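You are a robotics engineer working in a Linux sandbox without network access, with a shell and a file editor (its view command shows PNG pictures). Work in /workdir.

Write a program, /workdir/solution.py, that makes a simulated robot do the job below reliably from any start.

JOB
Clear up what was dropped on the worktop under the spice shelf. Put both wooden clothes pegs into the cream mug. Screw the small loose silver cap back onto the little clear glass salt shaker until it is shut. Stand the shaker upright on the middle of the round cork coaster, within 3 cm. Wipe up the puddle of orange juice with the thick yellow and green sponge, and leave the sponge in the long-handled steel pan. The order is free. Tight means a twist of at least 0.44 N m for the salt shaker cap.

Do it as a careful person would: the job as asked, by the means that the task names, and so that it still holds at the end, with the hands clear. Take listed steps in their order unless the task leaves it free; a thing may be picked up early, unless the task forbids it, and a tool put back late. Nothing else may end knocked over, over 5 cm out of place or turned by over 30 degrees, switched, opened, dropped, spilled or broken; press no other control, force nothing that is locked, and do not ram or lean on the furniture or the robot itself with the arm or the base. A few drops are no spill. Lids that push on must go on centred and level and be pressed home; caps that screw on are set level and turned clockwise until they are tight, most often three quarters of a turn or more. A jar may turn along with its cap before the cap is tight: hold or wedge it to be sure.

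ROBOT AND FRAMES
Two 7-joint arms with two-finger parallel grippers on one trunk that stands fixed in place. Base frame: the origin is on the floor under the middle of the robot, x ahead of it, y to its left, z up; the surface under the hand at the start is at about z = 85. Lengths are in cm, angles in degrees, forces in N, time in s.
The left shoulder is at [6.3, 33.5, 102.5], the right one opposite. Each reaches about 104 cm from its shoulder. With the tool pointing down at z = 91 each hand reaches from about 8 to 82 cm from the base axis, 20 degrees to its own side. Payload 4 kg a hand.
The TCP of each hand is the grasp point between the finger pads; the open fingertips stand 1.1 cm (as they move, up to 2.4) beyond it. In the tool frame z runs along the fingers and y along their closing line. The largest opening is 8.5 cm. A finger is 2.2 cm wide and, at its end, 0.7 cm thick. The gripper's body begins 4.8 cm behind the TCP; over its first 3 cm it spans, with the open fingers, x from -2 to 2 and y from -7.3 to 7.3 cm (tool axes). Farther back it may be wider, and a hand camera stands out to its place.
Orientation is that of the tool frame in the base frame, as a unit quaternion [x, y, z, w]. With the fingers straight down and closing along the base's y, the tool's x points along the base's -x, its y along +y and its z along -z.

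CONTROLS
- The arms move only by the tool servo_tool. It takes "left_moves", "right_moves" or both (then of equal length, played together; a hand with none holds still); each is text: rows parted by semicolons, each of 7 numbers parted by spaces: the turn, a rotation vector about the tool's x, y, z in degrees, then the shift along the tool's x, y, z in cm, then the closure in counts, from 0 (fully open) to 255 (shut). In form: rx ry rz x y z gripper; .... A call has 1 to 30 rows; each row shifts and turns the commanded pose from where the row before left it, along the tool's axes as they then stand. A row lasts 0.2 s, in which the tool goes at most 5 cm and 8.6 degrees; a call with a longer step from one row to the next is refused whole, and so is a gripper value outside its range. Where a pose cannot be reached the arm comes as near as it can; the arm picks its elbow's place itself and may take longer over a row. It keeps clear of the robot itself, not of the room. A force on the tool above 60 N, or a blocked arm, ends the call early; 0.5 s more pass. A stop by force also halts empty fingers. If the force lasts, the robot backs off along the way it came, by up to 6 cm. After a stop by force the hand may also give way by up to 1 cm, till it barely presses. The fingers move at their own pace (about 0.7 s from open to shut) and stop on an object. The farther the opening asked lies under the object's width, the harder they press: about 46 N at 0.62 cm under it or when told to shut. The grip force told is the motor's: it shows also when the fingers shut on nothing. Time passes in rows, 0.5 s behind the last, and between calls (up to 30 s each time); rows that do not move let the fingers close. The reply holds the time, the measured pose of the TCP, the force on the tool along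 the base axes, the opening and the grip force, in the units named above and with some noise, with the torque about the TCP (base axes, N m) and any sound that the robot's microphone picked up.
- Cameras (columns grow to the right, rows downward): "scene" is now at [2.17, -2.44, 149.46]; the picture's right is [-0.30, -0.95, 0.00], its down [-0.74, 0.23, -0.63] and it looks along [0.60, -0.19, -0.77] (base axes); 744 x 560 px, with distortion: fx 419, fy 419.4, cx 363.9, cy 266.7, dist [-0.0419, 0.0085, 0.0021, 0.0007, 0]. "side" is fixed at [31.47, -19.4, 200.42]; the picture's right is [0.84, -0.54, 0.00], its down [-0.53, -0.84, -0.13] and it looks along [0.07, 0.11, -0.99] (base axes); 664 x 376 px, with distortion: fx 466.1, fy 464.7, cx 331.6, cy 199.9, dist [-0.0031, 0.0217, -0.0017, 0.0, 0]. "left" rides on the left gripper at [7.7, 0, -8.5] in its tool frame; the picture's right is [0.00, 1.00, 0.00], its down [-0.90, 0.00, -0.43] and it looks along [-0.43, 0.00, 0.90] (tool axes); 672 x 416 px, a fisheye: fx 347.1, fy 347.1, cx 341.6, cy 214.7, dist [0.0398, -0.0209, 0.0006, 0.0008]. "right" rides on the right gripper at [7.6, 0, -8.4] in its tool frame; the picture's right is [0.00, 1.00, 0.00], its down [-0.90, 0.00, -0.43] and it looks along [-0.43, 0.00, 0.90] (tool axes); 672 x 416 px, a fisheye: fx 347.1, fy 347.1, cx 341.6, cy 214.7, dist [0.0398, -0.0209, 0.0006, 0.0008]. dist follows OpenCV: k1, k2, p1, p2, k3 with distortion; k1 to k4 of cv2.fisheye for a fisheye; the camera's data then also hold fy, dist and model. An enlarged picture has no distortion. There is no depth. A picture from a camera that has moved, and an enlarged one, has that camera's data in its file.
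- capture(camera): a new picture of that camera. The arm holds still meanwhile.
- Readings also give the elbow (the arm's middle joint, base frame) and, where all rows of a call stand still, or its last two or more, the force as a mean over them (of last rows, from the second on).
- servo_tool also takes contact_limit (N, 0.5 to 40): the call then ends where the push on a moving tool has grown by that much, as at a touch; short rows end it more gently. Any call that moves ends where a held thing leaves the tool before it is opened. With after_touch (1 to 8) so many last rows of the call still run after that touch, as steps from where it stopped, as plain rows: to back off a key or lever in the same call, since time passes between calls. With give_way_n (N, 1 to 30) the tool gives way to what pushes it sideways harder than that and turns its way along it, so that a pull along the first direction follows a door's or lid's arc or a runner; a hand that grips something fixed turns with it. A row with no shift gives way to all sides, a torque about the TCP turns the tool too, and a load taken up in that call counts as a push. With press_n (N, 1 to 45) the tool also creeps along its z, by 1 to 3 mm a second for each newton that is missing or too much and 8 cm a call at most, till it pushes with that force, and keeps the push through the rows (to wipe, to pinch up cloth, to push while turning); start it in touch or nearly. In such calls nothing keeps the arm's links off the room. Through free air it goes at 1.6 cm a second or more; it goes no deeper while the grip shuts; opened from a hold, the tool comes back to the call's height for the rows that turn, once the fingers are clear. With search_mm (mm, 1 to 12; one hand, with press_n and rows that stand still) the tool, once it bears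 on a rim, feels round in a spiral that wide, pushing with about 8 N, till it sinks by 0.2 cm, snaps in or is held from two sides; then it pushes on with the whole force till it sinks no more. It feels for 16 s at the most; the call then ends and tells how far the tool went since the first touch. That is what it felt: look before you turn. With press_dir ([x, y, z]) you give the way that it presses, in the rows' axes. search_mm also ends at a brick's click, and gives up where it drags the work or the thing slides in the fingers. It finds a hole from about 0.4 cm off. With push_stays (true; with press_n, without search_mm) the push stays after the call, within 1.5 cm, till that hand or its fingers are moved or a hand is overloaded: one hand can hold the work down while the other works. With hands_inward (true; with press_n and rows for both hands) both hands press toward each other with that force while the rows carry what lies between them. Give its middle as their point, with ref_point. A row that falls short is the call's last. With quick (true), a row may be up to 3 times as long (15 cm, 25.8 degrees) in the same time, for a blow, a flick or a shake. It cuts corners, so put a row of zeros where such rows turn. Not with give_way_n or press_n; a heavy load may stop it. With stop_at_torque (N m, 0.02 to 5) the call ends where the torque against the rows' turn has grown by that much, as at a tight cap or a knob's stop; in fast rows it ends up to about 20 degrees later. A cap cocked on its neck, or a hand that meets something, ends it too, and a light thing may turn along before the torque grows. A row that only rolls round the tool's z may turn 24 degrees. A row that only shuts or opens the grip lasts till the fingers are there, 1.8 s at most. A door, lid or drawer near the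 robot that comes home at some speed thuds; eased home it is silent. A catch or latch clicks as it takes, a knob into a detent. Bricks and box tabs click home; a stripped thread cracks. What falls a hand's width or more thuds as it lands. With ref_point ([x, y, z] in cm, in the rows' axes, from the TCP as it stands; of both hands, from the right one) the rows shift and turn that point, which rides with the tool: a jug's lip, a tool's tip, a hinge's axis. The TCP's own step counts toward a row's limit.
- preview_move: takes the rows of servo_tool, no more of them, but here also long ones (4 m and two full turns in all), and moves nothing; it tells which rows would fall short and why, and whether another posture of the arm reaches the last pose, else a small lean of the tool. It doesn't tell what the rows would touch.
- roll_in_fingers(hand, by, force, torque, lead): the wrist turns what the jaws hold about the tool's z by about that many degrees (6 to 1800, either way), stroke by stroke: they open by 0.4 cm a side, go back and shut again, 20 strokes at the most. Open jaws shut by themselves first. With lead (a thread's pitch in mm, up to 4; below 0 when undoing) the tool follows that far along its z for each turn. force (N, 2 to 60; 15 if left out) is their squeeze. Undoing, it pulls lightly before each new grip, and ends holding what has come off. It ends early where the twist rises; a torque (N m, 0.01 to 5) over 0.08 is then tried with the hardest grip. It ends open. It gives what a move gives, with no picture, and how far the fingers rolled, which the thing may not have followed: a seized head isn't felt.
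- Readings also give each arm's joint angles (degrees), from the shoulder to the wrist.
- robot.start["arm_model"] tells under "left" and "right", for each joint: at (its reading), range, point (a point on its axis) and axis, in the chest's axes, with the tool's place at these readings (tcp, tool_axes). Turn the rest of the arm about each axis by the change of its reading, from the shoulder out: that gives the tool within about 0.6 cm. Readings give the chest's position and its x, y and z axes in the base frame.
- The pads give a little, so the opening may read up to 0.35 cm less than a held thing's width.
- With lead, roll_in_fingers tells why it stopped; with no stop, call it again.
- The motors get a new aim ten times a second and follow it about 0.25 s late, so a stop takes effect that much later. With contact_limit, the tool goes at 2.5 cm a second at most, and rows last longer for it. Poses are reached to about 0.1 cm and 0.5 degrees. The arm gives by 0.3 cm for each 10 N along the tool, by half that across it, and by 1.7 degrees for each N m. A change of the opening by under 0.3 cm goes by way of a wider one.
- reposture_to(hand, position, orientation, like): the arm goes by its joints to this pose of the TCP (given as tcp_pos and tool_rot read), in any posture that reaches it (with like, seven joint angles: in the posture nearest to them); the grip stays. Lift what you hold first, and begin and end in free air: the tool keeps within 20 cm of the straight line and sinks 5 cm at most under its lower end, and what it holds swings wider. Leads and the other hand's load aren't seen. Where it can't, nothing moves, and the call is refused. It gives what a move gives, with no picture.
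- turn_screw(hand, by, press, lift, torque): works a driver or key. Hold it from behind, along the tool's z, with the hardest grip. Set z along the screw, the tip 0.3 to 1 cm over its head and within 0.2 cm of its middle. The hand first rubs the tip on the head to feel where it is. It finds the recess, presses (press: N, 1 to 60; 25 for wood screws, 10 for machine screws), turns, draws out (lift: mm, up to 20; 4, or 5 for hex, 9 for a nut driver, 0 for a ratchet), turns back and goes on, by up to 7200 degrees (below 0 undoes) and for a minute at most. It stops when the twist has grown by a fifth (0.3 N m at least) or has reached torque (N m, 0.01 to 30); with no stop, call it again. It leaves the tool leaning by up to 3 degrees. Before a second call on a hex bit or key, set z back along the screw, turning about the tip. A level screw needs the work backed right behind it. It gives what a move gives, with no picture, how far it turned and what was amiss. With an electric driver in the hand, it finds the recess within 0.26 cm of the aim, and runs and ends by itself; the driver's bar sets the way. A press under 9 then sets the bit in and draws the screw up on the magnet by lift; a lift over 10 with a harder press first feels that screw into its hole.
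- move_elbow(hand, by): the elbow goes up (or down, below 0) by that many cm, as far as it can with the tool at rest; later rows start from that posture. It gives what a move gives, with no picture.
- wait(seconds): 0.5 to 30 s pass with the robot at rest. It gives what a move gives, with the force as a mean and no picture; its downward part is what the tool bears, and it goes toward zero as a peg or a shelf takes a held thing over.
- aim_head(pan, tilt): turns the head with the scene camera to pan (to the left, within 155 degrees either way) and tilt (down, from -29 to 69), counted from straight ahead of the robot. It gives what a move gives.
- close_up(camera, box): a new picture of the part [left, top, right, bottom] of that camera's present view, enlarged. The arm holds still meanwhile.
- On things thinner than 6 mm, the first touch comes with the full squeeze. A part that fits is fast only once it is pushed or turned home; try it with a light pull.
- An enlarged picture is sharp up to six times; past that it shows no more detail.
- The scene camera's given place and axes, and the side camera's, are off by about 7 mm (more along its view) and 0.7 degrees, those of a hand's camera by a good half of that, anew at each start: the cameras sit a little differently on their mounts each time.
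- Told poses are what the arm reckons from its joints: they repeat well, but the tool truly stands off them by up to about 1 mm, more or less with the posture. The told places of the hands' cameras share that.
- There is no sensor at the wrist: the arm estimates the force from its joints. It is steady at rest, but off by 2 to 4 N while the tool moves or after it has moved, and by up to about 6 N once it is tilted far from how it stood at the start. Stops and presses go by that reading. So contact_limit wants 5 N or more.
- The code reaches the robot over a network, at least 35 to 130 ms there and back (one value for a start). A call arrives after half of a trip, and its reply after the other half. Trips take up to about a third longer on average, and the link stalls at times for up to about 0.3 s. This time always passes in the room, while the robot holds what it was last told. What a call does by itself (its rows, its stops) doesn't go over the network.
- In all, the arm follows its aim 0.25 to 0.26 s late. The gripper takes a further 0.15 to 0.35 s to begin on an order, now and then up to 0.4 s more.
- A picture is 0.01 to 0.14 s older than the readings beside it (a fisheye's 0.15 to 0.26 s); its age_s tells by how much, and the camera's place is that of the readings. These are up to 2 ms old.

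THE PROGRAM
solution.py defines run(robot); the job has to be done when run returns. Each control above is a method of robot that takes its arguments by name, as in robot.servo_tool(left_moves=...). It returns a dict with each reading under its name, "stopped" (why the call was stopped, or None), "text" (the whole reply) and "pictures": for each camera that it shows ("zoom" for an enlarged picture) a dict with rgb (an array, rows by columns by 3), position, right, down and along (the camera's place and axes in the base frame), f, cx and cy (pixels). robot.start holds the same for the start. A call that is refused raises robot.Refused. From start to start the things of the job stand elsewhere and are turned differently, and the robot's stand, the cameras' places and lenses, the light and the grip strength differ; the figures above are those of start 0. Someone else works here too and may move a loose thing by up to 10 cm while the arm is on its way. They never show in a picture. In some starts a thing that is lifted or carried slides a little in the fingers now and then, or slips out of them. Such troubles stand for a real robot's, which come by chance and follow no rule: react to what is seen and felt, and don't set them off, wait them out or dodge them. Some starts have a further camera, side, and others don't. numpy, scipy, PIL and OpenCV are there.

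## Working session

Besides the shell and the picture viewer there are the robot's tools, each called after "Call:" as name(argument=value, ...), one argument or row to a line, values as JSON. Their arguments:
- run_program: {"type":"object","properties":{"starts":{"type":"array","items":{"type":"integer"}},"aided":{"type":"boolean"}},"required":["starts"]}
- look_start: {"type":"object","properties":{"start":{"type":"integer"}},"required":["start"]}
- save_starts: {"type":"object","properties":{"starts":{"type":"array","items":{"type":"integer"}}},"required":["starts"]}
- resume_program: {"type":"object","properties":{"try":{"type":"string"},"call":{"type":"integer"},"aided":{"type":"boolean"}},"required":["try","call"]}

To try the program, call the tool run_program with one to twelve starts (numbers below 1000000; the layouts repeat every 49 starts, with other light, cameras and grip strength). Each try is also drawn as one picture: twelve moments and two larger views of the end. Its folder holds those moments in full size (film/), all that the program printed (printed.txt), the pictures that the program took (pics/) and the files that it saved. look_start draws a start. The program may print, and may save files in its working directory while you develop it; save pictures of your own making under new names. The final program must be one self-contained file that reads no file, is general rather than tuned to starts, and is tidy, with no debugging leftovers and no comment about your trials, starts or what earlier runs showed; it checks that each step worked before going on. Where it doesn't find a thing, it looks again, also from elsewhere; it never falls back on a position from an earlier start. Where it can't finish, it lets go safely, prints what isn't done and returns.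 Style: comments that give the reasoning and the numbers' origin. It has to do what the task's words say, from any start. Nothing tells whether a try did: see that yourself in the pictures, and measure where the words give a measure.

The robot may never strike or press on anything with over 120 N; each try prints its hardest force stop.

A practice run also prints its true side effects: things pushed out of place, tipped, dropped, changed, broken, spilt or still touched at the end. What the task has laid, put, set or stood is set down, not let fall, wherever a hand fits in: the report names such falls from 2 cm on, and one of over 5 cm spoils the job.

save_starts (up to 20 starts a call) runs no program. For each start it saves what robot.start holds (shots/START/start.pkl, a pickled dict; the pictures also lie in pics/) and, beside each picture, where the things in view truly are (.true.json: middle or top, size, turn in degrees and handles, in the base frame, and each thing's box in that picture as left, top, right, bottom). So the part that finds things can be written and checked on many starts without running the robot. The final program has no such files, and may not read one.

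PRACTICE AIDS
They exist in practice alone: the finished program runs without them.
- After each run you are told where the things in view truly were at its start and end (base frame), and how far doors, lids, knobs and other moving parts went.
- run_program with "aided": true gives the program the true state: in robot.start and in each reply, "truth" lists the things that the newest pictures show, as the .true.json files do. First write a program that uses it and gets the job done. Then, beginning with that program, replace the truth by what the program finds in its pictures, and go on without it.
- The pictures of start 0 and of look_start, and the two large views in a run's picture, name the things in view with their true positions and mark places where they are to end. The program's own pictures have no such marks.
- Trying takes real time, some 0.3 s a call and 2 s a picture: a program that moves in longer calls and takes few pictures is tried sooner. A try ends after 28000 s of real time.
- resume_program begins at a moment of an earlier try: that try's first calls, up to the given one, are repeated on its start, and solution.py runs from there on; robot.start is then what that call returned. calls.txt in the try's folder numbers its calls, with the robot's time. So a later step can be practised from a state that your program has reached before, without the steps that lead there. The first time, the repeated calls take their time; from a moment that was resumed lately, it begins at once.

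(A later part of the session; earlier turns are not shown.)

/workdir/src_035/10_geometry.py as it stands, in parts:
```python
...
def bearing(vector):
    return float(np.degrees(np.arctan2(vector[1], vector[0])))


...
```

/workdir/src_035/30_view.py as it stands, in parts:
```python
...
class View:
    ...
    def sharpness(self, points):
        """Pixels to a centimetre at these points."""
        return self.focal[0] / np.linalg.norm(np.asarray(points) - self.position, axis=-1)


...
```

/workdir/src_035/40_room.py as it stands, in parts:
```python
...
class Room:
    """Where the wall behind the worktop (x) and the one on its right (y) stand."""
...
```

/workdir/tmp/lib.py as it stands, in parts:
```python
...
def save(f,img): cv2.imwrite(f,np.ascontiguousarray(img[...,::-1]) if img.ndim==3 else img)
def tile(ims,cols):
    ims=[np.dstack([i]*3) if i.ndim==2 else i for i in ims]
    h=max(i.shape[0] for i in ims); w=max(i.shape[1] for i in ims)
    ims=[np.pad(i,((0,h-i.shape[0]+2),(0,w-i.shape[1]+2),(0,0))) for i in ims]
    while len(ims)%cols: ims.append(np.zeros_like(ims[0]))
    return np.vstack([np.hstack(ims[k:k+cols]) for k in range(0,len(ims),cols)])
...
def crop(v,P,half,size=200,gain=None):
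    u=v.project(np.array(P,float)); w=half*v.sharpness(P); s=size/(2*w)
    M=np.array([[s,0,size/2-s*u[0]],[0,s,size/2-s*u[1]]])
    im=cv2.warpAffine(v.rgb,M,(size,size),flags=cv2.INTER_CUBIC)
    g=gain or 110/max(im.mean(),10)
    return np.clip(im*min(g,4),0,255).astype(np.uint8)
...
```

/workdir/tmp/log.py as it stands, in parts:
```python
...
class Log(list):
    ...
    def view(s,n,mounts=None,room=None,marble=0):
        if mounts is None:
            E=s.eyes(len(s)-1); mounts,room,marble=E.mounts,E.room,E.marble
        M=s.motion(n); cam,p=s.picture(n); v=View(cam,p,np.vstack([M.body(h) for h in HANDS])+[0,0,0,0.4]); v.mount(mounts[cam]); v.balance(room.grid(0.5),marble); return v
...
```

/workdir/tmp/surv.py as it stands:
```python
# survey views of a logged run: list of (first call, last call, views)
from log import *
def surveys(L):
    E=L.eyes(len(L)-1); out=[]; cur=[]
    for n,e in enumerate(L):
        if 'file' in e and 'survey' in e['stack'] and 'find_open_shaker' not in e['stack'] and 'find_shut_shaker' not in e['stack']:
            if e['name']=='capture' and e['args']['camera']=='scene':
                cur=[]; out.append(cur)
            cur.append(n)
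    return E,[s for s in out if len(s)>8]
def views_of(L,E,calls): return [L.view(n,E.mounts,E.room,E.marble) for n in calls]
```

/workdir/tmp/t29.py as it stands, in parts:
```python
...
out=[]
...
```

Call:
resume_program(
  try="035_start11",
  call=219,
  aided=true,
)

```text
start 11: the program ran to its end; ended at 514 s after 66 calls; force stops 0; side effects: salt shaker tipped; picture: runs/036_start11/film.png
truly, at the start (base frame, cm): clothes peg middle [60.9, 10.3, 85.5], turned 34.0 degrees; mug middle [67.8, 28.5, 89.7], turned -169.0 degrees; clothes peg middle [31.0, -13.2, 85.5], turned 11.0 degrees; salt shaker middle [39.2, -9.4, 88.9], turned 72.0 degrees; coaster top [35.2, -44.5, 85.6], turned 114.0 degrees; sponge middle [47.8, 2.4, 86.6]; milk pan middle [63.0, -25.3, 89.9], turned -98.0 degrees; salt shaker cap middle [39.0, 12.7, 85.7], turned -90.0 degrees; clothes peg leg middle [31.6, -12.5, 85.5], turned to -0.0 degrees (shut 0.0, open 11.0); scouring pad middle [37.0, 25.7, 85.5], turned -2.0 degrees; spice jar middle [68.7, -16.0, 137.2], turned -90.0 degrees; coaster middle [35.2, -44.5, 85.3], turned 114.0 degrees; spice jar middle [69.7, -25.0, 137.2], turned -50.0 degrees; jar lid middle [68.7, -16.0, 141.4], turned -90.0 degrees; lid middle [77.5, -11.3, 105.1], turned -90.0 degrees; jar lid middle [69.7, -25.0, 141.4], turned -50.0 degrees
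truly, at the end (base frame, cm): clothes peg middle [69.0, 29.4, 88.8], turned -81.0 degrees; mug middle [68.0, 28.7, 89.7], turned -167.0 degrees; clothes peg middle [70.7, 29.9, 89.0], turned 51.0 degrees; salt shaker middle [41.7, -11.7, 86.9], turned 19.0 degrees; coaster top [35.2, -44.5, 85.6], turned 114.0 degrees; sponge middle [64.1, -17.8, 87.1]; milk pan middle [63.0, -25.3, 89.9], turned -98.0 degrees; coaster middle [35.2, -44.5, 85.3], turned 114.0 degrees; scouring pad middle [37.0, 25.7, 85.5], turned -2.0 degrees; tap spout middle [70.0, 61.3, 112.2], turned to 0.0 degrees (shut 0.0, open 60.0); salt shaker cap middle [43.4, -14.8, 86.8], turned 29.0 degrees; clothes peg leg middle [70.4, 30.5, 89.7], turned to -0.0 degrees (shut 0.0, open 11.0); clothes peg leg middle [68.8, 28.5, 88.6], turned to -0.0 degrees (shut 0.0, open 11.0); spice bottle middle [69.7, 33.0, 139.0], turned -110.0 degrees; spice jar middle [69.7, -25.0, 137.2], turned -50.0 degrees; tea tin middle [71.7, -39.0, 139.6], turned -82.0 degrees
truly, parts that move: clothes peg leg turns from 0 (shut) to 11 (open) degrees: -0 at the start, -0 to -0 on the way, -0 at the end; tap spout turns from 0 (shut) to 60 (open) degrees: 0 at the start, 0 to 0 on the way, 0 at the end; sink unit cupboard drawer slides from 0 (shut) to 475 (open) mm: 0 at the start, 0 to 0 on the way, 0 at the end; tap lever turns from 0 (shut) to 40 (open) degrees: 0 at the start, 0 to 0 on the way, 0 at the end; clothes peg leg turns from 0 (shut) to 11 (open) degrees: -0 at the start, -0 to -0 on the way, -0 at the end; clothes peg leg turns from 0 (shut) to 11 (open) degrees: -0 at the start, -0 to -0 on the way, -0 at the end; clothes peg leg turns from 0 (shut) to 11 (open) degrees: -0 at the start, -0 to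 -0 on the way, -0 at the end; clothes peg leg turns from 0 (shut) to 11 (open) degrees: -0 at the start, -0 to -0 on the way, -0 at the end
[1] resumed 035_start11:219
[7] {'name': 'salt shaker', 'centre': [41.7, -11.7, 86.9], 'size': [4.2, 4.2, 7.8], 'yaw': 19.0, 'tilt': 92, 'foot_top_z': [84.4, 89.5]}
[67] {'name': 'salt shaker', 'centre': [41.7, -11.7, 86.9], 'size': [4.2, 4.2, 7.8], 'yaw': 19.0, 'tilt': 92, 'foot_top_z': [84.4, 89.5]}
```

Call:
resume_program(
  try="035_start13",
  call=210,
  aided=true,
)

```text
start 13: the program ran to its end; ended at 555 s after 65 calls; force stops 0; side effects: salt shaker tipped; picture: runs/037_start13/film.png
truly, at the start (base frame, cm): clothes peg middle [64.4, -10.4, 85.5], turned -35.0 degrees; mug middle [64.3, 28.0, 89.7], turned -65.0 degrees; clothes peg middle [34.9, -18.6, 85.5], turned 140.0 degrees; salt shaker middle [31.7, 5.0, 88.9], turned -122.0 degrees; coaster top [40.9, -47.8, 85.6], turned 176.0 degrees; sponge middle [41.5, -5.6, 86.6]; milk pan middle [63.0, -31.8, 89.9], turned -98.0 degrees; salt shaker cap middle [39.0, 6.3, 85.7], turned -90.0 degrees; scouring pad middle [37.0, 19.3, 85.5], turned -2.0 degrees; clothes peg leg middle [34.0, -18.7, 85.5], turned to -0.0 degrees (shut 0.0, open 11.0); spice jar middle [68.7, -16.0, 137.2], turned -90.0 degrees; spice jar middle [69.7, -25.0, 137.2], turned -50.0 degrees; lid middle [77.5, 15.0, 111.7], turned -90.0 degrees; spice bottle middle [69.7, 3.0, 139.0], turned -74.0 degrees; jar lid middle [68.7, -16.0, 141.4], turned -90.0 degrees; spice bottle middle [69.7, 18.0, 139.0], turned -92.0 degrees
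truly, at the end (base frame, cm): clothes peg middle [63.5, 29.6, 89.3], turned -171.0 degrees; mug middle [64.3, 28.0, 89.7], turned -65.0 degrees; clothes peg middle [63.6, 29.4, 88.0], turned 20.0 degrees; salt shaker middle [34.4, 7.4, 86.9], turned 135.0 degrees; coaster top [40.9, -47.8, 85.6], turned 176.0 degrees; sponge middle [64.2, -24.4, 87.1]; milk pan middle [63.0, -31.8, 89.9], turned -98.0 degrees; coaster middle [40.9, -47.8, 85.3], turned 176.0 degrees; tap spout middle [70.0, 61.3, 112.2], turned to 0.0 degrees (shut 0.0, open 60.0); clothes peg leg middle [63.0, 28.9, 88.8], turned to -0.0 degrees (shut 0.0, open 11.0); clothes peg leg middle [64.0, 30.2, 88.4], turned to -0.0 degrees (shut 0.0, open 11.0); scouring pad middle [37.0, 19.3, 85.5], turned -2.0 degrees; spice jar middle [69.7, -25.0, 137.2], turned -50.0 degrees; tea tin middle [71.7, -39.0, 139.6], turned -82.0 degrees; jar lid middle [69.7, -25.0, 141.4], turned -50.0 degrees; lid middle [77.5, -17.7, 105.1], turned -90.0 degrees
truly, parts that move: clothes peg leg turns from 0 (shut) to 11 (open) degrees: -0 at the start, -0 to 11 on the way, -0 at the end; tap spout turns from 0 (shut) to 60 (open) degrees: 0 at the start, 0 to 0 on the way, 0 at the end; tap lever turns from 0 (shut) to 40 (open) degrees: 0 at the start, 0 to 0 on the way, 0 at the end; clothes peg leg turns from 0 (shut) to 11 (open) degrees: -0 at the start, -0 to -0 on the way, -0 at the end; sink unit cupboard drawer slides from 0 (shut) to 475 (open) mm: 0 at the start, 0 to 0 on the way, 0 at the end; clothes peg leg turns from 0 (shut) to 11 (open) degrees: -0 at the start, -0 to -0 on the way, -0 at the end; clothes peg leg turns from 0 (shut) to 11 (open) degrees: -0 at the start, -0 to -0 on the way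, -0 at the end; clothes peg leg turns from 0 (shut) to 11 (open) degrees: -0 at the start, -0 to -0 on the way, -0 at the end
[1] resumed 035_start13:210
[8] {'name': 'salt shaker', 'centre': [34.4, 7.4, 86.9], 'size': [4.2, 4.2, 7.8], 'yaw': 135.0, 'tilt': 92, 'foot_top_z': [83.9, 90.0]}
[66] {'name': 'salt shaker', 'centre': [34.4, 7.4, 86.9], 'size': [4.2, 4.2, 7.8], 'yaw': 135.0, 'tilt': 92, 'foot_top_z': [83.9, 90.0]}
```

Call:
resume_program(
  try="035_start16",
  call=219,
  aided=true,
)

```text
start 16: the program crashed; ended at 423 s after 0 calls; force stops 0; side effects: salt shaker is still touched; picture: runs/038_start16/film.png
truly, at the start (base frame, cm): clothes peg middle [51.2, 2.6, 85.5], turned 71.0 degrees; mug middle [66.4, 13.6, 89.7], turned 159.0 degrees; clothes peg middle [72.6, -16.6, 85.5], turned -148.0 degrees; salt shaker middle [60.4, -22.4, 88.9], turned -81.0 degrees; coaster top [39.2, -19.1, 85.6], turned 49.0 degrees; sponge middle [52.0, -17.0, 86.6]; milk pan middle [70.9, -44.1, 89.9], turned -21.0 degrees; salt shaker cap middle [44.0, 1.6, 85.7], turned -90.0 degrees; scouring pad middle [42.0, 14.6, 85.5], turned -2.0 degrees; coaster middle [39.2, -19.1, 85.3], turned 49.0 degrees; clothes peg leg middle [50.9, 3.5, 85.5], turned to -0.0 degrees (shut 0.0, open 11.0); spice jar middle [73.7, -21.0, 137.2], turned -90.0 degrees; spice jar middle [74.7, -30.0, 137.2], turned -50.0 degrees; jar lid middle [73.7, -21.0, 141.4], turned -90.0 degrees; jar lid middle [74.7, -30.0, 141.4], turned -50.0 degrees; spice bottle middle [75.9, -9.5, 139.0], turned -65.0 degrees
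truly, at the end (base frame, cm): clothes peg middle [69.3, 13.8, 89.1], turned 44.0 degrees; mug middle [66.4, 13.6, 89.7], turned 159.0 degrees; clothes peg middle [68.4, 12.3, 88.4], turned 7.0 degrees; salt shaker middle [56.7, -24.8, 91.3], turned -87.0 degrees; coaster top [39.2, -19.1, 85.6], turned 49.0 degrees; sponge middle [63.8, -41.2, 87.1]; milk pan middle [70.9, -44.1, 89.9], turned -21.0 degrees; salt shaker cap middle [56.7, -24.8, 94.9], turned -60.0 degrees; coaster middle [39.2, -19.1, 85.3], turned 49.0 degrees; sink unit cupboard drawer middle [52.4, -24.2, 72.8], slid to 0.0 (shut 0.0, open 47.5); long life milk carton middle [82.5, -22.4, 95.1], turned -90.0 degrees; lid middle [82.5, -22.4, 105.1], turned -90.0 degrees; clothes peg leg middle [68.6, 12.6, 89.3], turned to -0.0 degrees (shut 0.0, open 11.0); clothes peg leg middle [69.1, 14.5, 89.8], turned to -0.0 degrees (shut 0.0, open 11.0); spice jar middle [74.7, -30.0, 137.2], turned -50.0 degrees; scouring pad middle [42.0, 14.6, 85.5], turned -2.0 degrees
truly, parts that move: clothes peg leg turns from 0 (shut) to 11 (open) degrees: -0 at the start, -0 to -0 on the way, -0 at the end; tap spout turns from 0 (shut) to 60 (open) degrees: 0 at the start, 0 to 0 on the way, 0 at the end; sink unit cupboard drawer slides from 0 (shut) to 475 (open) mm: 0 at the start, 0 to 0 on the way, 0 at the end; clothes peg leg turns from 0 (shut) to 11 (open) degrees: -0 at the start, -0 to -0 on the way, -0 at the end; clothes peg leg turns from 0 (shut) to 11 (open) degrees: -0 at the start, -0 to -0 on the way, -0 at the end; clothes peg leg turns from 0 (shut) to 11 (open) degrees: -0 at the start, -0 to -0 on the way, -0 at the end; clothes peg leg turns from 0 (shut) to 11 (open) degrees: -0 at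 the start, -0 to -0 on the way, -0 at the end; clothes peg leg turns from 0 (shut) to 11 (open) degrees: -0 at the start, -0 to -0 on the way, -0 at the end
[1] resumed 035_start16:219
Traceback (most recent call last):
  File "solution.py", line 2284, in run
    try: _plain_run(spy)
         ~~~~~~~~~~^^^^^
  File "solution.py", line 2334, in _plain_run
    _topple(job, rng)
    ~~~~~~~^^^^^^^^^^
  File "solution.py", line 2324, in _topple
    M.go(hand, plan.route)
               ^^^^^^^^^^
AttributeError: 'NoneType' object has no attribute 'route'
```

Call:
resume_program(
  try="035_start17",
  call=275,
  aided=true,
)

```text
start 17: the program ran to its end; ended at 497 s after 64 calls; force stops 0; side effects: salt shaker tipped; picture: runs/039_start17/film.png
truly, at the start (base frame, cm): clothes peg middle [40.3, 12.7, 85.5], turned 56.0 degrees; mug middle [60.4, 27.9, 89.7], turned 150.0 degrees; clothes peg middle [51.8, 5.9, 85.5], turned -103.0 degrees; salt shaker middle [34.7, -5.9, 88.9], turned 114.0 degrees; coaster top [32.2, -45.3, 85.6], turned -90.0 degrees; sponge middle [44.6, -5.8, 86.6]; milk pan middle [60.9, -36.7, 89.9], turned -2.0 degrees; clothes peg leg middle [40.2, 13.6, 85.5], turned to -0.0 degrees (shut 0.0, open 11.0); salt shaker cap middle [32.3, 10.0, 85.7], turned -90.0 degrees; clothes peg leg middle [52.2, 5.1, 85.5], turned to -0.0 degrees (shut 0.0, open 11.0); scouring pad middle [30.3, 23.0, 85.5], turned -2.0 degrees; lid middle [77.5, 15.0, 111.7], turned -90.0 degrees; spice bottle middle [69.7, 18.0, 139.0], turned -92.0 degrees; spice bottle middle [70.9, 10.5, 139.0], turned -83.0 degrees; spice bottle middle [69.7, 3.0, 139.0], turned -74.0 degrees; spice bottle middle [70.9, 25.5, 139.0],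 turned -101.0 degrees
truly, at the end (base frame, cm): clothes peg middle [63.5, 27.6, 89.2], turned 33.0 degrees; mug middle [60.4, 27.9, 89.7], turned 150.0 degrees; clothes peg middle [61.7, 28.3, 89.3], turned 35.0 degrees; salt shaker middle [36.0, -8.8, 86.9], turned -158.0 degrees; coaster top [32.2, -45.3, 85.6], turned -90.0 degrees; sponge middle [53.3, -36.3, 87.1]; milk pan middle [60.9, -36.7, 89.9], turned -2.0 degrees; coaster middle [32.2, -45.3, 85.3], turned -90.0 degrees; clothes peg leg middle [62.2, 29.0, 89.7], turned to -0.0 degrees (shut 0.0, open 11.0); tap spout middle [70.0, 61.3, 112.2], turned to 0.0 degrees (shut 0.0, open 60.0); clothes peg leg middle [63.3, 28.3, 89.9], turned to -0.0 degrees (shut 0.0, open 11.0); salt shaker cap middle [37.2, -12.2, 86.8], turned 20.0 degrees; scouring pad middle [30.3, 23.0, 85.5], turned -2.0 degrees; lid middle [70.8, -14.0, 105.1], turned -90.0 degrees; spice bottle middle [69.7, 33.0, 139.0], turned -110.0 degrees; spice jar middle [69.7, -25.0, 137.2], turned -50.0 degrees
truly, parts that move: clothes peg leg turns from 0 (shut) to 11 (open) degrees: -0 at the start, -0 to -0 on the way, -0 at the end; clothes peg leg turns from 0 (shut) to 11 (open) degrees: -0 at the start, -0 to -0 on the way, -0 at the end; tap spout turns from 0 (shut) to 60 (open) degrees: 0 at the start, 0 to 0 on the way, 0 at the end; clothes peg leg turns from 0 (shut) to 11 (open) degrees: -0 at the start, -0 to -0 on the way, -0 at the end; tap lever turns from 0 (shut) to 40 (open) degrees: 0 at the start, 0 to 0 on the way, 0 at the end; sink unit cupboard drawer slides from 0 (shut) to 475 (open) mm: 0 at the start, 0 to 0 on the way, 0 at the end; clothes peg leg turns from 0 (shut) to 11 (open) degrees: -0 at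 the start, -0 to -0 on the way, -0 at the end; clothes peg leg turns from 0 (shut) to 11 (open) degrees: -0 at the start, -0 to -0 on the way, -0 at the end
[1] resumed 035_start17:275
[8] {'name': 'salt shaker', 'centre': [36.0, -8.8, 86.9], 'size': [4.2, 4.2, 7.8], 'yaw': -158.0, 'tilt': 92, 'foot_top_z': [83.9, 90.0]}
[65] {'name': 'salt shaker', 'centre': [36.0, -8.8, 86.9], 'size': [4.2, 4.2, 7.8], 'yaw': -158.0, 'tilt': 92, 'foot_top_z': [83.9, 90.0]}
```

Call:
resume_program(
  try="035_start18",
  call=205,
  aided=true,
)

```text
start 18: the program ran to its end; ended at 519 s after 62 calls; force stops 0; side effects: salt shaker tipped; picture: runs/040_start18/film.png
truly, at the start (base frame, cm): clothes peg middle [48.7, -4.0, 85.5], turned 55.0 degrees; mug middle [62.0, 16.6, 89.7], turned 67.0 degrees; clothes peg middle [32.5, -13.3, 85.5], turned -80.0 degrees; salt shaker middle [31.4, -3.9, 88.9], turned -29.0 degrees; coaster top [29.3, -53.9, 85.6], turned 63.0 degrees; sponge middle [29.0, -31.7, 86.6]; milk pan middle [65.0, -45.8, 89.9], turned -162.0 degrees; salt shaker cap middle [39.0, 1.3, 85.7], turned -90.0 degrees; clothes peg leg middle [48.6, -3.1, 85.5], turned to -0.0 degrees (shut 0.0, open 11.0); scouring pad middle [37.0, 14.3, 85.5], turned -2.0 degrees; spice bottle middle [69.7, -2.0, 139.0], turned -74.0 degrees; clothes peg leg middle [33.2, -13.9, 85.5], turned to -0.0 degrees (shut 0.0, open 11.0); spice bottle middle [70.9, 5.5, 139.0], turned -83.0 degrees; spice bottle middle [69.7, 13.0, 139.0], turned -92.0 degrees; spice bottle middle [70.9, -9.5, 139.0], turned -65.0 degrees; sunflower oil bottle middle [77.5, 10.0, 98.6], turned -90.0 degrees
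truly, at the end (base frame, cm): clothes peg middle [62.0, 15.6, 89.4], turned 51.0 degrees; mug middle [62.0, 16.6, 89.7], turned 67.0 degrees; clothes peg middle [63.1, 15.8, 89.3], turned 32.0 degrees; salt shaker middle [28.3, -4.7, 86.9], turned -47.0 degrees; coaster top [29.3, -53.9, 85.6], turned 63.0 degrees; sponge middle [72.9, -43.9, 87.1]; milk pan middle [65.2, -45.7, 89.9], turned -163.0 degrees; tap spout middle [70.0, 56.3, 112.2], turned to 0.0 degrees (shut 0.0, open 60.0); coaster middle [29.3, -53.9, 85.3], turned 63.0 degrees; clothes peg leg middle [61.8, 16.3, 90.0], turned to -0.0 degrees (shut 0.0, open 11.0); scouring pad middle [37.0, 14.3, 85.5], turned -2.0 degrees; spice jar middle [68.7, -21.0, 137.2], turned -90.0 degrees; lid middle [77.5, -22.7, 105.1], turned -90.0 degrees; clothes peg leg middle [63.0, 16.4, 90.0], turned to -0.0 degrees (shut 0.0, open 11.0); spice bottle middle [69.7, 28.0, 139.0], turned -110.0 degrees; tap lever middle [77.8, 50.3, 92.2], turned to 0.0 degrees (shut 0.0, open 40.0)
truly, parts that move: clothes peg leg turns from 0 (shut) to 11 (open) degrees: -0 at the start, -0 to -0 on the way, -0 at the end; clothes peg leg turns from 0 (shut) to 11 (open) degrees: -0 at the start, -0 to -0 on the way, -0 at the end; tap spout turns from 0 (shut) to 60 (open) degrees: 0 at the start, 0 to 0 on the way, 0 at the end; clothes peg leg turns from 0 (shut) to 11 (open) degrees: -0 at the start, -0 to -0 on the way, -0 at the end; tap lever turns from 0 (shut) to 40 (open) degrees: 0 at the start, 0 to 0 on the way, 0 at the end; sink unit cupboard drawer slides from 0 (shut) to 475 (open) mm: 0 at the start, 0 to 0 on the way, 0 at the end; clothes peg leg turns from 0 (shut) to 11 (open) degrees: -0 at the start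, -0 to -0 on the way, -0 at the end; clothes peg leg turns from 0 (shut) to 11 (open) degrees: -0 at the start, -0 to -0 on the way, -0 at the end
[1] resumed 035_start18:205
[7] {'name': 'salt shaker', 'centre': [28.3, -4.7, 86.9], 'size': [4.2, 4.2, 7.8], 'yaw': -47.0, 'tilt': 92, 'foot_top_z': [83.9, 90.0]}
[63] {'name': 'salt shaker', 'centre': [28.3, -4.7, 86.9], 'size': [4.2, 4.2, 7.8], 'yaw': -47.0, 'tilt': 92, 'foot_top_z': [83.9, 90.0]}
```

Call:
resume_program(
  try="035_start25",
  call=335,
  aided=true,
)

```text
start 25: the program crashed; ended at 546 s after 0 calls; force stops 0; side effects: salt shaker is still touched; picture: runs/041_start25/film.png
truly, at the start (base frame, cm): clothes peg middle [59.8, 0.2, 85.5], turned 62.0 degrees; mug middle [80.2, 22.8, 89.7], turned -26.0 degrees; clothes peg middle [49.7, -29.2, 85.5], turned 178.0 degrees; salt shaker middle [61.9, -14.5, 88.9], turned -106.0 degrees; coaster top [47.6, -37.6, 85.6], turned -175.0 degrees; sponge middle [43.7, -3.6, 86.6]; milk pan middle [75.0, -44.3, 89.9], turned -71.0 degrees; salt shaker cap middle [45.8, 5.0, 85.7], turned -90.0 degrees; clothes peg leg middle [49.0, -29.8, 85.5], turned to -0.0 degrees (shut 0.0, open 11.0); scouring pad middle [43.8, 18.0, 85.5], turned -2.0 degrees; coaster middle [47.6, -37.6, 85.3], turned -175.0 degrees; clothes peg leg middle [59.6, 1.1, 85.5], turned to -0.0 degrees (shut 0.0, open 11.0)
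truly, at the end (base frame, cm): clothes peg middle [80.4, 24.3, 89.3], turned 34.0 degrees; mug middle [80.2, 22.8, 89.7], turned -26.0 degrees; clothes peg middle [78.0, 24.1, 88.8], turned 42.0 degrees; salt shaker middle [61.6, -14.5, 91.2], turned -113.0 degrees; coaster top [47.6, -37.6, 85.6], turned -175.0 degrees; sponge middle [72.8, -37.1, 87.1]; milk pan middle [75.0, -44.3, 89.9], turned -71.0 degrees; salt shaker cap middle [61.6, -14.5, 94.8], turned 6.0 degrees; sink unit cupboard drawer middle [62.4, -24.2, 72.8], slid to 0.0 (shut 0.0, open 47.5); long life milk carton middle [84.3, -19.0, 95.1], turned -90.0 degrees; lid middle [84.3, -19.0, 105.1], turned -90.0 degrees; coaster middle [47.6, -37.6, 85.3], turned -175.0 degrees; scouring pad middle [43.8, 18.0, 85.5], turned -2.0 degrees; sunflower oil bottle middle [92.5, 10.0, 98.6], turned -90.0 degrees; clothes peg leg middle [78.4, 25.0, 88.9], turned to -0.0 degrees (shut 0.0, open 11.0); clothes peg leg middle [80.2, 24.9, 90.0], turned to -0.0 degrees (shut 0.0, open 11.0)
truly, parts that move: clothes peg leg turns from 0 (shut) to 11 (open) degrees: -0 at the start, -0 to -0 on the way, -0 at the end; clothes peg leg turns from 0 (shut) to 11 (open) degrees: -0 at the start, -0 to -0 on the way, -0 at the end; clothes peg leg turns from 0 (shut) to 11 (open) degrees: -0 at the start, -0 to -0 on the way, -0 at the end; tap spout turns from 0 (shut) to 60 (open) degrees: 0 at the start, 0 to 0 on the way, 0 at the end; sink unit cupboard drawer slides from 0 (shut) to 475 (open) mm: 0 at the start, 0 to 0 on the way, 0 at the end; clothes peg leg turns from 0 (shut) to 11 (open) degrees: -0 at the start, -0 to -0 on the way, -0 at the end; clothes peg leg turns from 0 (shut) to 11 (open)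 degrees: -0 at the start, -0 to -0 on the way, -0 at the end; clothes peg leg turns from 0 (shut) to 11 (open) degrees: -0 at the start, -0 to -0 on the way, -0 at the end
[1] resumed 035_start25:335
Traceback (most recent call last):
  File "solution.py", line 2284, in run
    try: _plain_run(spy)
         ~~~~~~~~~~^^^^^
  File "solution.py", line 2334, in _plain_run
    _topple(job, rng)
    ~~~~~~~^^^^^^^^^^
  File "solution.py", line 2324, in _topple
    M.go(hand, plan.route)
               ^^^^^^^^^^
AttributeError: 'NoneType' object has no attribute 'route'
```

Call:
resume_program(
  try="035_start26",
  call=458,
  aided=true,
)

```text
start 26: the program ran to its end; ended at 895 s after 67 calls; force stops 0; side effects: salt shaker tipped; picture: runs/042_start26/film.png
truly, at the start (base frame, cm): clothes peg middle [47.7, 5.5, 85.5], turned -105.0 degrees; mug middle [53.8, 17.6, 89.7], turned -159.0 degrees; clothes peg middle [57.6, -18.6, 85.5], turned -91.0 degrees; salt shaker middle [57.6, -9.2, 88.9], turned -154.0 degrees; coaster top [40.8, -27.1, 85.6], turned -160.0 degrees; sponge middle [35.4, -12.1, 86.6]; milk pan middle [72.8, -43.3, 89.9], turned -129.0 degrees; coaster middle [40.8, -27.1, 85.3], turned -160.0 degrees; salt shaker cap middle [39.0, 7.7, 85.7], turned -90.0 degrees; scouring pad middle [37.0, 20.7, 85.5], turned -2.0 degrees; clothes peg leg middle [48.1, 4.7, 85.5], turned to -0.0 degrees (shut 0.0, open 11.0); clothes peg leg middle [58.2, -19.3, 85.5], turned to -0.0 degrees (shut 0.0, open 11.0); spice jar middle [68.7, -16.0, 137.2], turned -90.0 degrees; spice jar middle [69.7, -25.0, 137.2], turned -50.0 degrees; jar lid middle [68.7, -16.0, 141.4], turned -90.0 degrees; jar lid middle [69.7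, -25.0, 141.4], turned -50.0 degrees
truly, at the end (base frame, cm): clothes peg middle [55.7, 18.0, 87.9], turned 34.0 degrees; mug middle [53.9, 17.6, 89.7], turned -159.0 degrees; clothes peg middle [55.4, 18.4, 89.0], turned 36.0 degrees; salt shaker middle [53.2, -13.0, 87.0], turned -176.0 degrees; coaster top [40.8, -27.1, 85.6], turned -160.0 degrees; sponge middle [77.7, -37.5, 87.1]; milk pan middle [72.8, -43.3, 89.9], turned -129.0 degrees; coaster middle [40.8, -27.1, 85.3], turned -160.0 degrees; tap spout middle [70.0, 61.3, 112.2], turned to 0.0 degrees (shut 0.0, open 60.0); salt shaker cap middle [53.5, -16.6, 86.8], turned 18.0 degrees; clothes peg leg middle [55.6, 19.3, 89.4], turned to -0.0 degrees (shut 0.0, open 11.0); scouring pad middle [37.0, 20.7, 85.5], turned -2.0 degrees; clothes peg leg middle [55.9, 18.9, 88.3], turned to -0.0 degrees (shut 0.0, open 11.0); spice jar middle [69.7, -25.0, 137.2], turned -50.0 degrees; tea tin middle [71.7, -39.0, 139.6], turned -82.0 degrees; jar lid middle [69.7, -25.0, 141.4], turned -50.0 degrees
truly, parts that move: clothes peg leg turns from 0 (shut) to 11 (open) degrees: -0 at the start, -0 to -0 on the way, -0 at the end; clothes peg leg turns from 0 (shut) to 11 (open) degrees: -0 at the start, -0 to -0 on the way, -0 at the end; tap spout turns from 0 (shut) to 60 (open) degrees: 0 at the start, 0 to 0 on the way, 0 at the end; clothes peg leg turns from 0 (shut) to 11 (open) degrees: -0 at the start, -0 to -0 on the way, -0 at the end; sink unit cupboard drawer slides from 0 (shut) to 475 (open) mm: 0 at the start, 0 to 0 on the way, 0 at the end; tap lever turns from 0 (shut) to 40 (open) degrees: 0 at the start, 0 to 0 on the way, 0 at the end; clothes peg leg turns from 0 (shut) to 11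 (open) degrees: -0 at the start, -0 to -0 on the way, -0 at the end; clothes peg leg turns from 0 (shut) to 11 (open) degrees: -0 at the start, -0 to -0 on the way, -0 at the end
[1] resumed 035_start26:458
[8] {'name': 'salt shaker', 'centre': [53.2, -13.0, 87.0], 'size': [4.2, 4.2, 7.8], 'yaw': -176.0, 'tilt': 92, 'foot_top_z': [84.6, 89.4]}
[68] {'name': 'salt shaker', 'centre': [53.2, -13.0, 87.0], 'size': [4.2, 4.2, 7.8], 'yaw': -176.0, 'tilt': 92, 'foot_top_z': [84.6, 89.4]}
```

Call:
resume_program(
  try="035_start27",
  call=235,
  aided=true,
)

```text
start 27: the program ran to its end; ended at 535 s after 66 calls; force stops 0; side effects: salt shaker tipped; picture: runs/043_start27/film.png
truly, at the start (base frame, cm): clothes peg middle [70.8, 8.6, 85.5], turned 86.0 degrees; mug middle [65.1, 22.5, 89.7], turned -167.0 degrees; clothes peg middle [54.1, 2.4, 85.5], turned 77.0 degrees; salt shaker middle [37.0, 6.6, 88.9], turned 77.0 degrees; coaster top [39.1, -25.4, 85.6], turned 77.0 degrees; sponge middle [32.5, -10.1, 86.6]; milk pan middle [65.1, -30.4, 89.9], turned -11.0 degrees; coaster middle [39.1, -25.4, 85.3], turned 77.0 degrees; salt shaker cap middle [39.0, 12.5, 85.7], turned -90.0 degrees; scouring pad middle [37.0, 25.5, 85.5], turned -2.0 degrees; spice jar middle [68.7, -16.0, 137.2], turned -90.0 degrees; spice bottle middle [69.7, 18.0, 139.0], turned -92.0 degrees; spice bottle middle [70.9, 10.5, 139.0], turned -83.0 degrees; spice bottle middle [69.7, 3.0, 139.0], turned -74.0 degrees; clothes peg leg middle [53.7, 3.3, 85.5], turned to -0.0 degrees (shut 0.0, open 11.0); jar lid middle [68.7, -16.0, 141.4], turned -90.0 degrees
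truly, at the end (base frame, cm): clothes peg middle [66.4, 23.7, 89.2], turned 71.0 degrees; mug middle [65.1, 22.5, 89.7], turned -167.0 degrees; clothes peg middle [68.0, 23.7, 89.1], turned 56.0 degrees; salt shaker middle [40.8, 7.9, 86.9], turned 119.0 degrees; coaster top [39.1, -25.4, 85.6], turned 77.0 degrees; sponge middle [57.5, -28.8, 87.1]; milk pan middle [65.1, -30.4, 89.9], turned -11.0 degrees; coaster middle [39.1, -25.4, 85.3], turned 77.0 degrees; scouring pad middle [37.0, 25.5, 85.5], turned -2.0 degrees; tap spout middle [70.0, 61.3, 112.2], turned to 0.0 degrees (shut 0.0, open 60.0); clothes peg leg middle [66.2, 24.5, 89.6], turned to -0.0 degrees (shut 0.0, open 11.0); clothes peg leg middle [67.7, 24.3, 89.8], turned to -0.0 degrees (shut 0.0, open 11.0); spice jar middle [69.7, -25.0, 137.2], turned -50.0 degrees; spice bottle middle [69.7, 33.0, 139.0], turned -110.0 degrees; jar lid middle [69.7, -25.0, 141.4], turned -50.0 degrees; spice jar middle [68.7, -16.0, 137.2], turned -90.0 degrees
truly, parts that move: clothes peg leg turns from 0 (shut) to 11 (open) degrees: -0 at the start, -0 to -0 on the way, -0 at the end; tap spout turns from 0 (shut) to 60 (open) degrees: 0 at the start, 0 to 0 on the way, 0 at the end; sink unit cupboard drawer slides from 0 (shut) to 475 (open) mm: 0 at the start, 0 to 0 on the way, 0 at the end; tap lever turns from 0 (shut) to 40 (open) degrees: 0 at the start, 0 to 0 on the way, 0 at the end; clothes peg leg turns from 0 (shut) to 11 (open) degrees: -0 at the start, -0 to -0 on the way, -0 at the end; clothes peg leg turns from 0 (shut) to 11 (open) degrees: -0 at the start, -0 to -0 on the way, -0 at the end; clothes peg leg turns from 0 (shut) to 11 (open) degrees: -0 at the start, -0 to -0 on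 the way, -0 at the end; clothes peg leg turns from 0 (shut) to 11 (open) degrees: -0 at the start, -0 to -0 on the way, -0 at the end
[1] resumed 035_start27:235
[8] {'name': 'salt shaker', 'centre': [40.8, 7.9, 86.9], 'size': [4.2, 4.2, 7.8], 'yaw': 119.0, 'tilt': 92, 'foot_top_z': [83.9, 90.0]}
[67] {'name': 'salt shaker', 'centre': [40.8, 7.9, 86.9], 'size': [4.2, 4.2, 7.8], 'yaw': 119.0, 'tilt': 92, 'foot_top_z': [83.9, 90.0]}
```

```bash
cd /workdir/tmp; export OMP_NUM_THREADS=1; cat > top.py <<'E'
from surv import *
TOP=['036_start11','037_start13','039_start17','040_start18','042_start26','043_start27']
def toppled(run):
    L=Log(run); st=L[-1]['state']; room=Room(*st['room']); out=[]
    T=[t for e in L[7:] for t in e['reply'].get('truth',[])]
    c=np.array([t for t in T if t['name']=='salt shaker'][-1]['centre']); k=[t for t in T if t['name']=='salt shaker cap' and t['centre'][2]<88]
    yaw=bearing(np.array(k[-1]['centre'])-c) if k else None
    for n,e in enumerate(L):
        if 'file' in e: out.append((n,e['name'],L.view(n,st['mounts'],room,None)))
    return L,c,yaw,out
if __name__=='__main__':
    ims=[]
    for run in TOP:
        L,c,yaw,V=toppled(run); Z=[v for n,k,v in V if k=='close_up']; print(run,c,yaw,len(Z),[round(v.sharpness(c)) for v in Z])
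        ims+=[crop(v,c,7,230) for v in (Z[0],Z[2],Z[5],Z[7],Z[-2],Z[-1])]
    save('a.png',tile(ims,6))
E
python3 top.py
```

```text
Traceback (most recent call last):
  File "/workdir/tmp/top.py", line 14, in <module>
    L,c,yaw,V=toppled(run); Z=[v for n,k,v in V if k=='close_up']; print(run,c,yaw,len(Z),[round(v.sharpness(c)) for v in Z])
              ~~~~~~~^^^^^
  File "/workdir/tmp/top.py", line 4, in toppled
    L=Log(run); st=L[-1]['state']; room=Room(*st['room']); out=[]
                                              ~~^^^^^^^^
KeyError: 'room'
```

View /workdir/tmp/a.png

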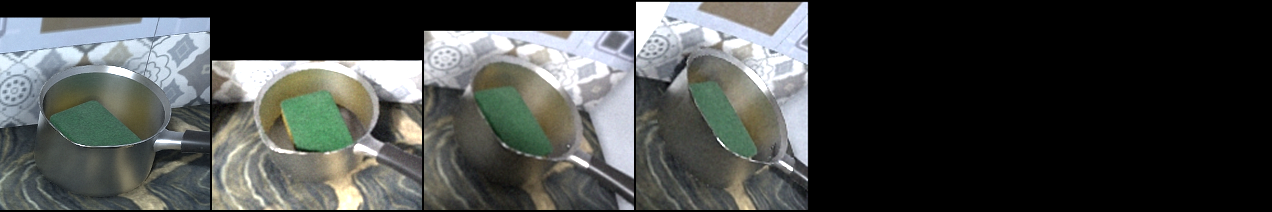

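```bash
cd /workdir/tmp; export OMP_NUM_THREADS=1; sed -i "s/L=Log(run); st=L\[-1\]\['state'\];/L=Log(run); st=Log('035'+run[3:])[-1]['state']; L.st=st;/" top.py; python3 top.py
```

```text
036_start11 [ 41.7 -11.7  86.9] -61.26020470831203 16 [30, 31, 23, 38, 23, 36, 22, 36, 23, 36, 17, 20, 25, 23, 19, 16]
037_start13 [34.4  7.4 86.9] 46.12330271407542 14 [32, 30, 23, 37, 23, 37, 22, 35, 23, 37, 21, 18, 24, 25]
039_start17 [36.  -8.8 86.9] -70.55996517182376 14 [31, 30, 23, 38, 25, 39, 25, 39, 22, 37, 17, 24, 27, 22]
040_start18 [28.3 -4.7 86.9] -138.3664606634298 14 [31, 31, 23, 38, 24, 39, 24, 39, 24, 39, 22, 25, 24, 26]
042_start26 [ 53.2 -13.   87. ] -85.23635830927387 17 [30, 31, 24, 38, 23, 37, 22, 36, 23, 37, 14, 20, 20, 24, 17, 17, 15]
043_start27 [40.8  7.9 86.9] 26.565051177077965 15 [30, 30, 24, 38, 25, 39, 25, 39, 24, 38, 21, 20, 17, 26, 26]
```

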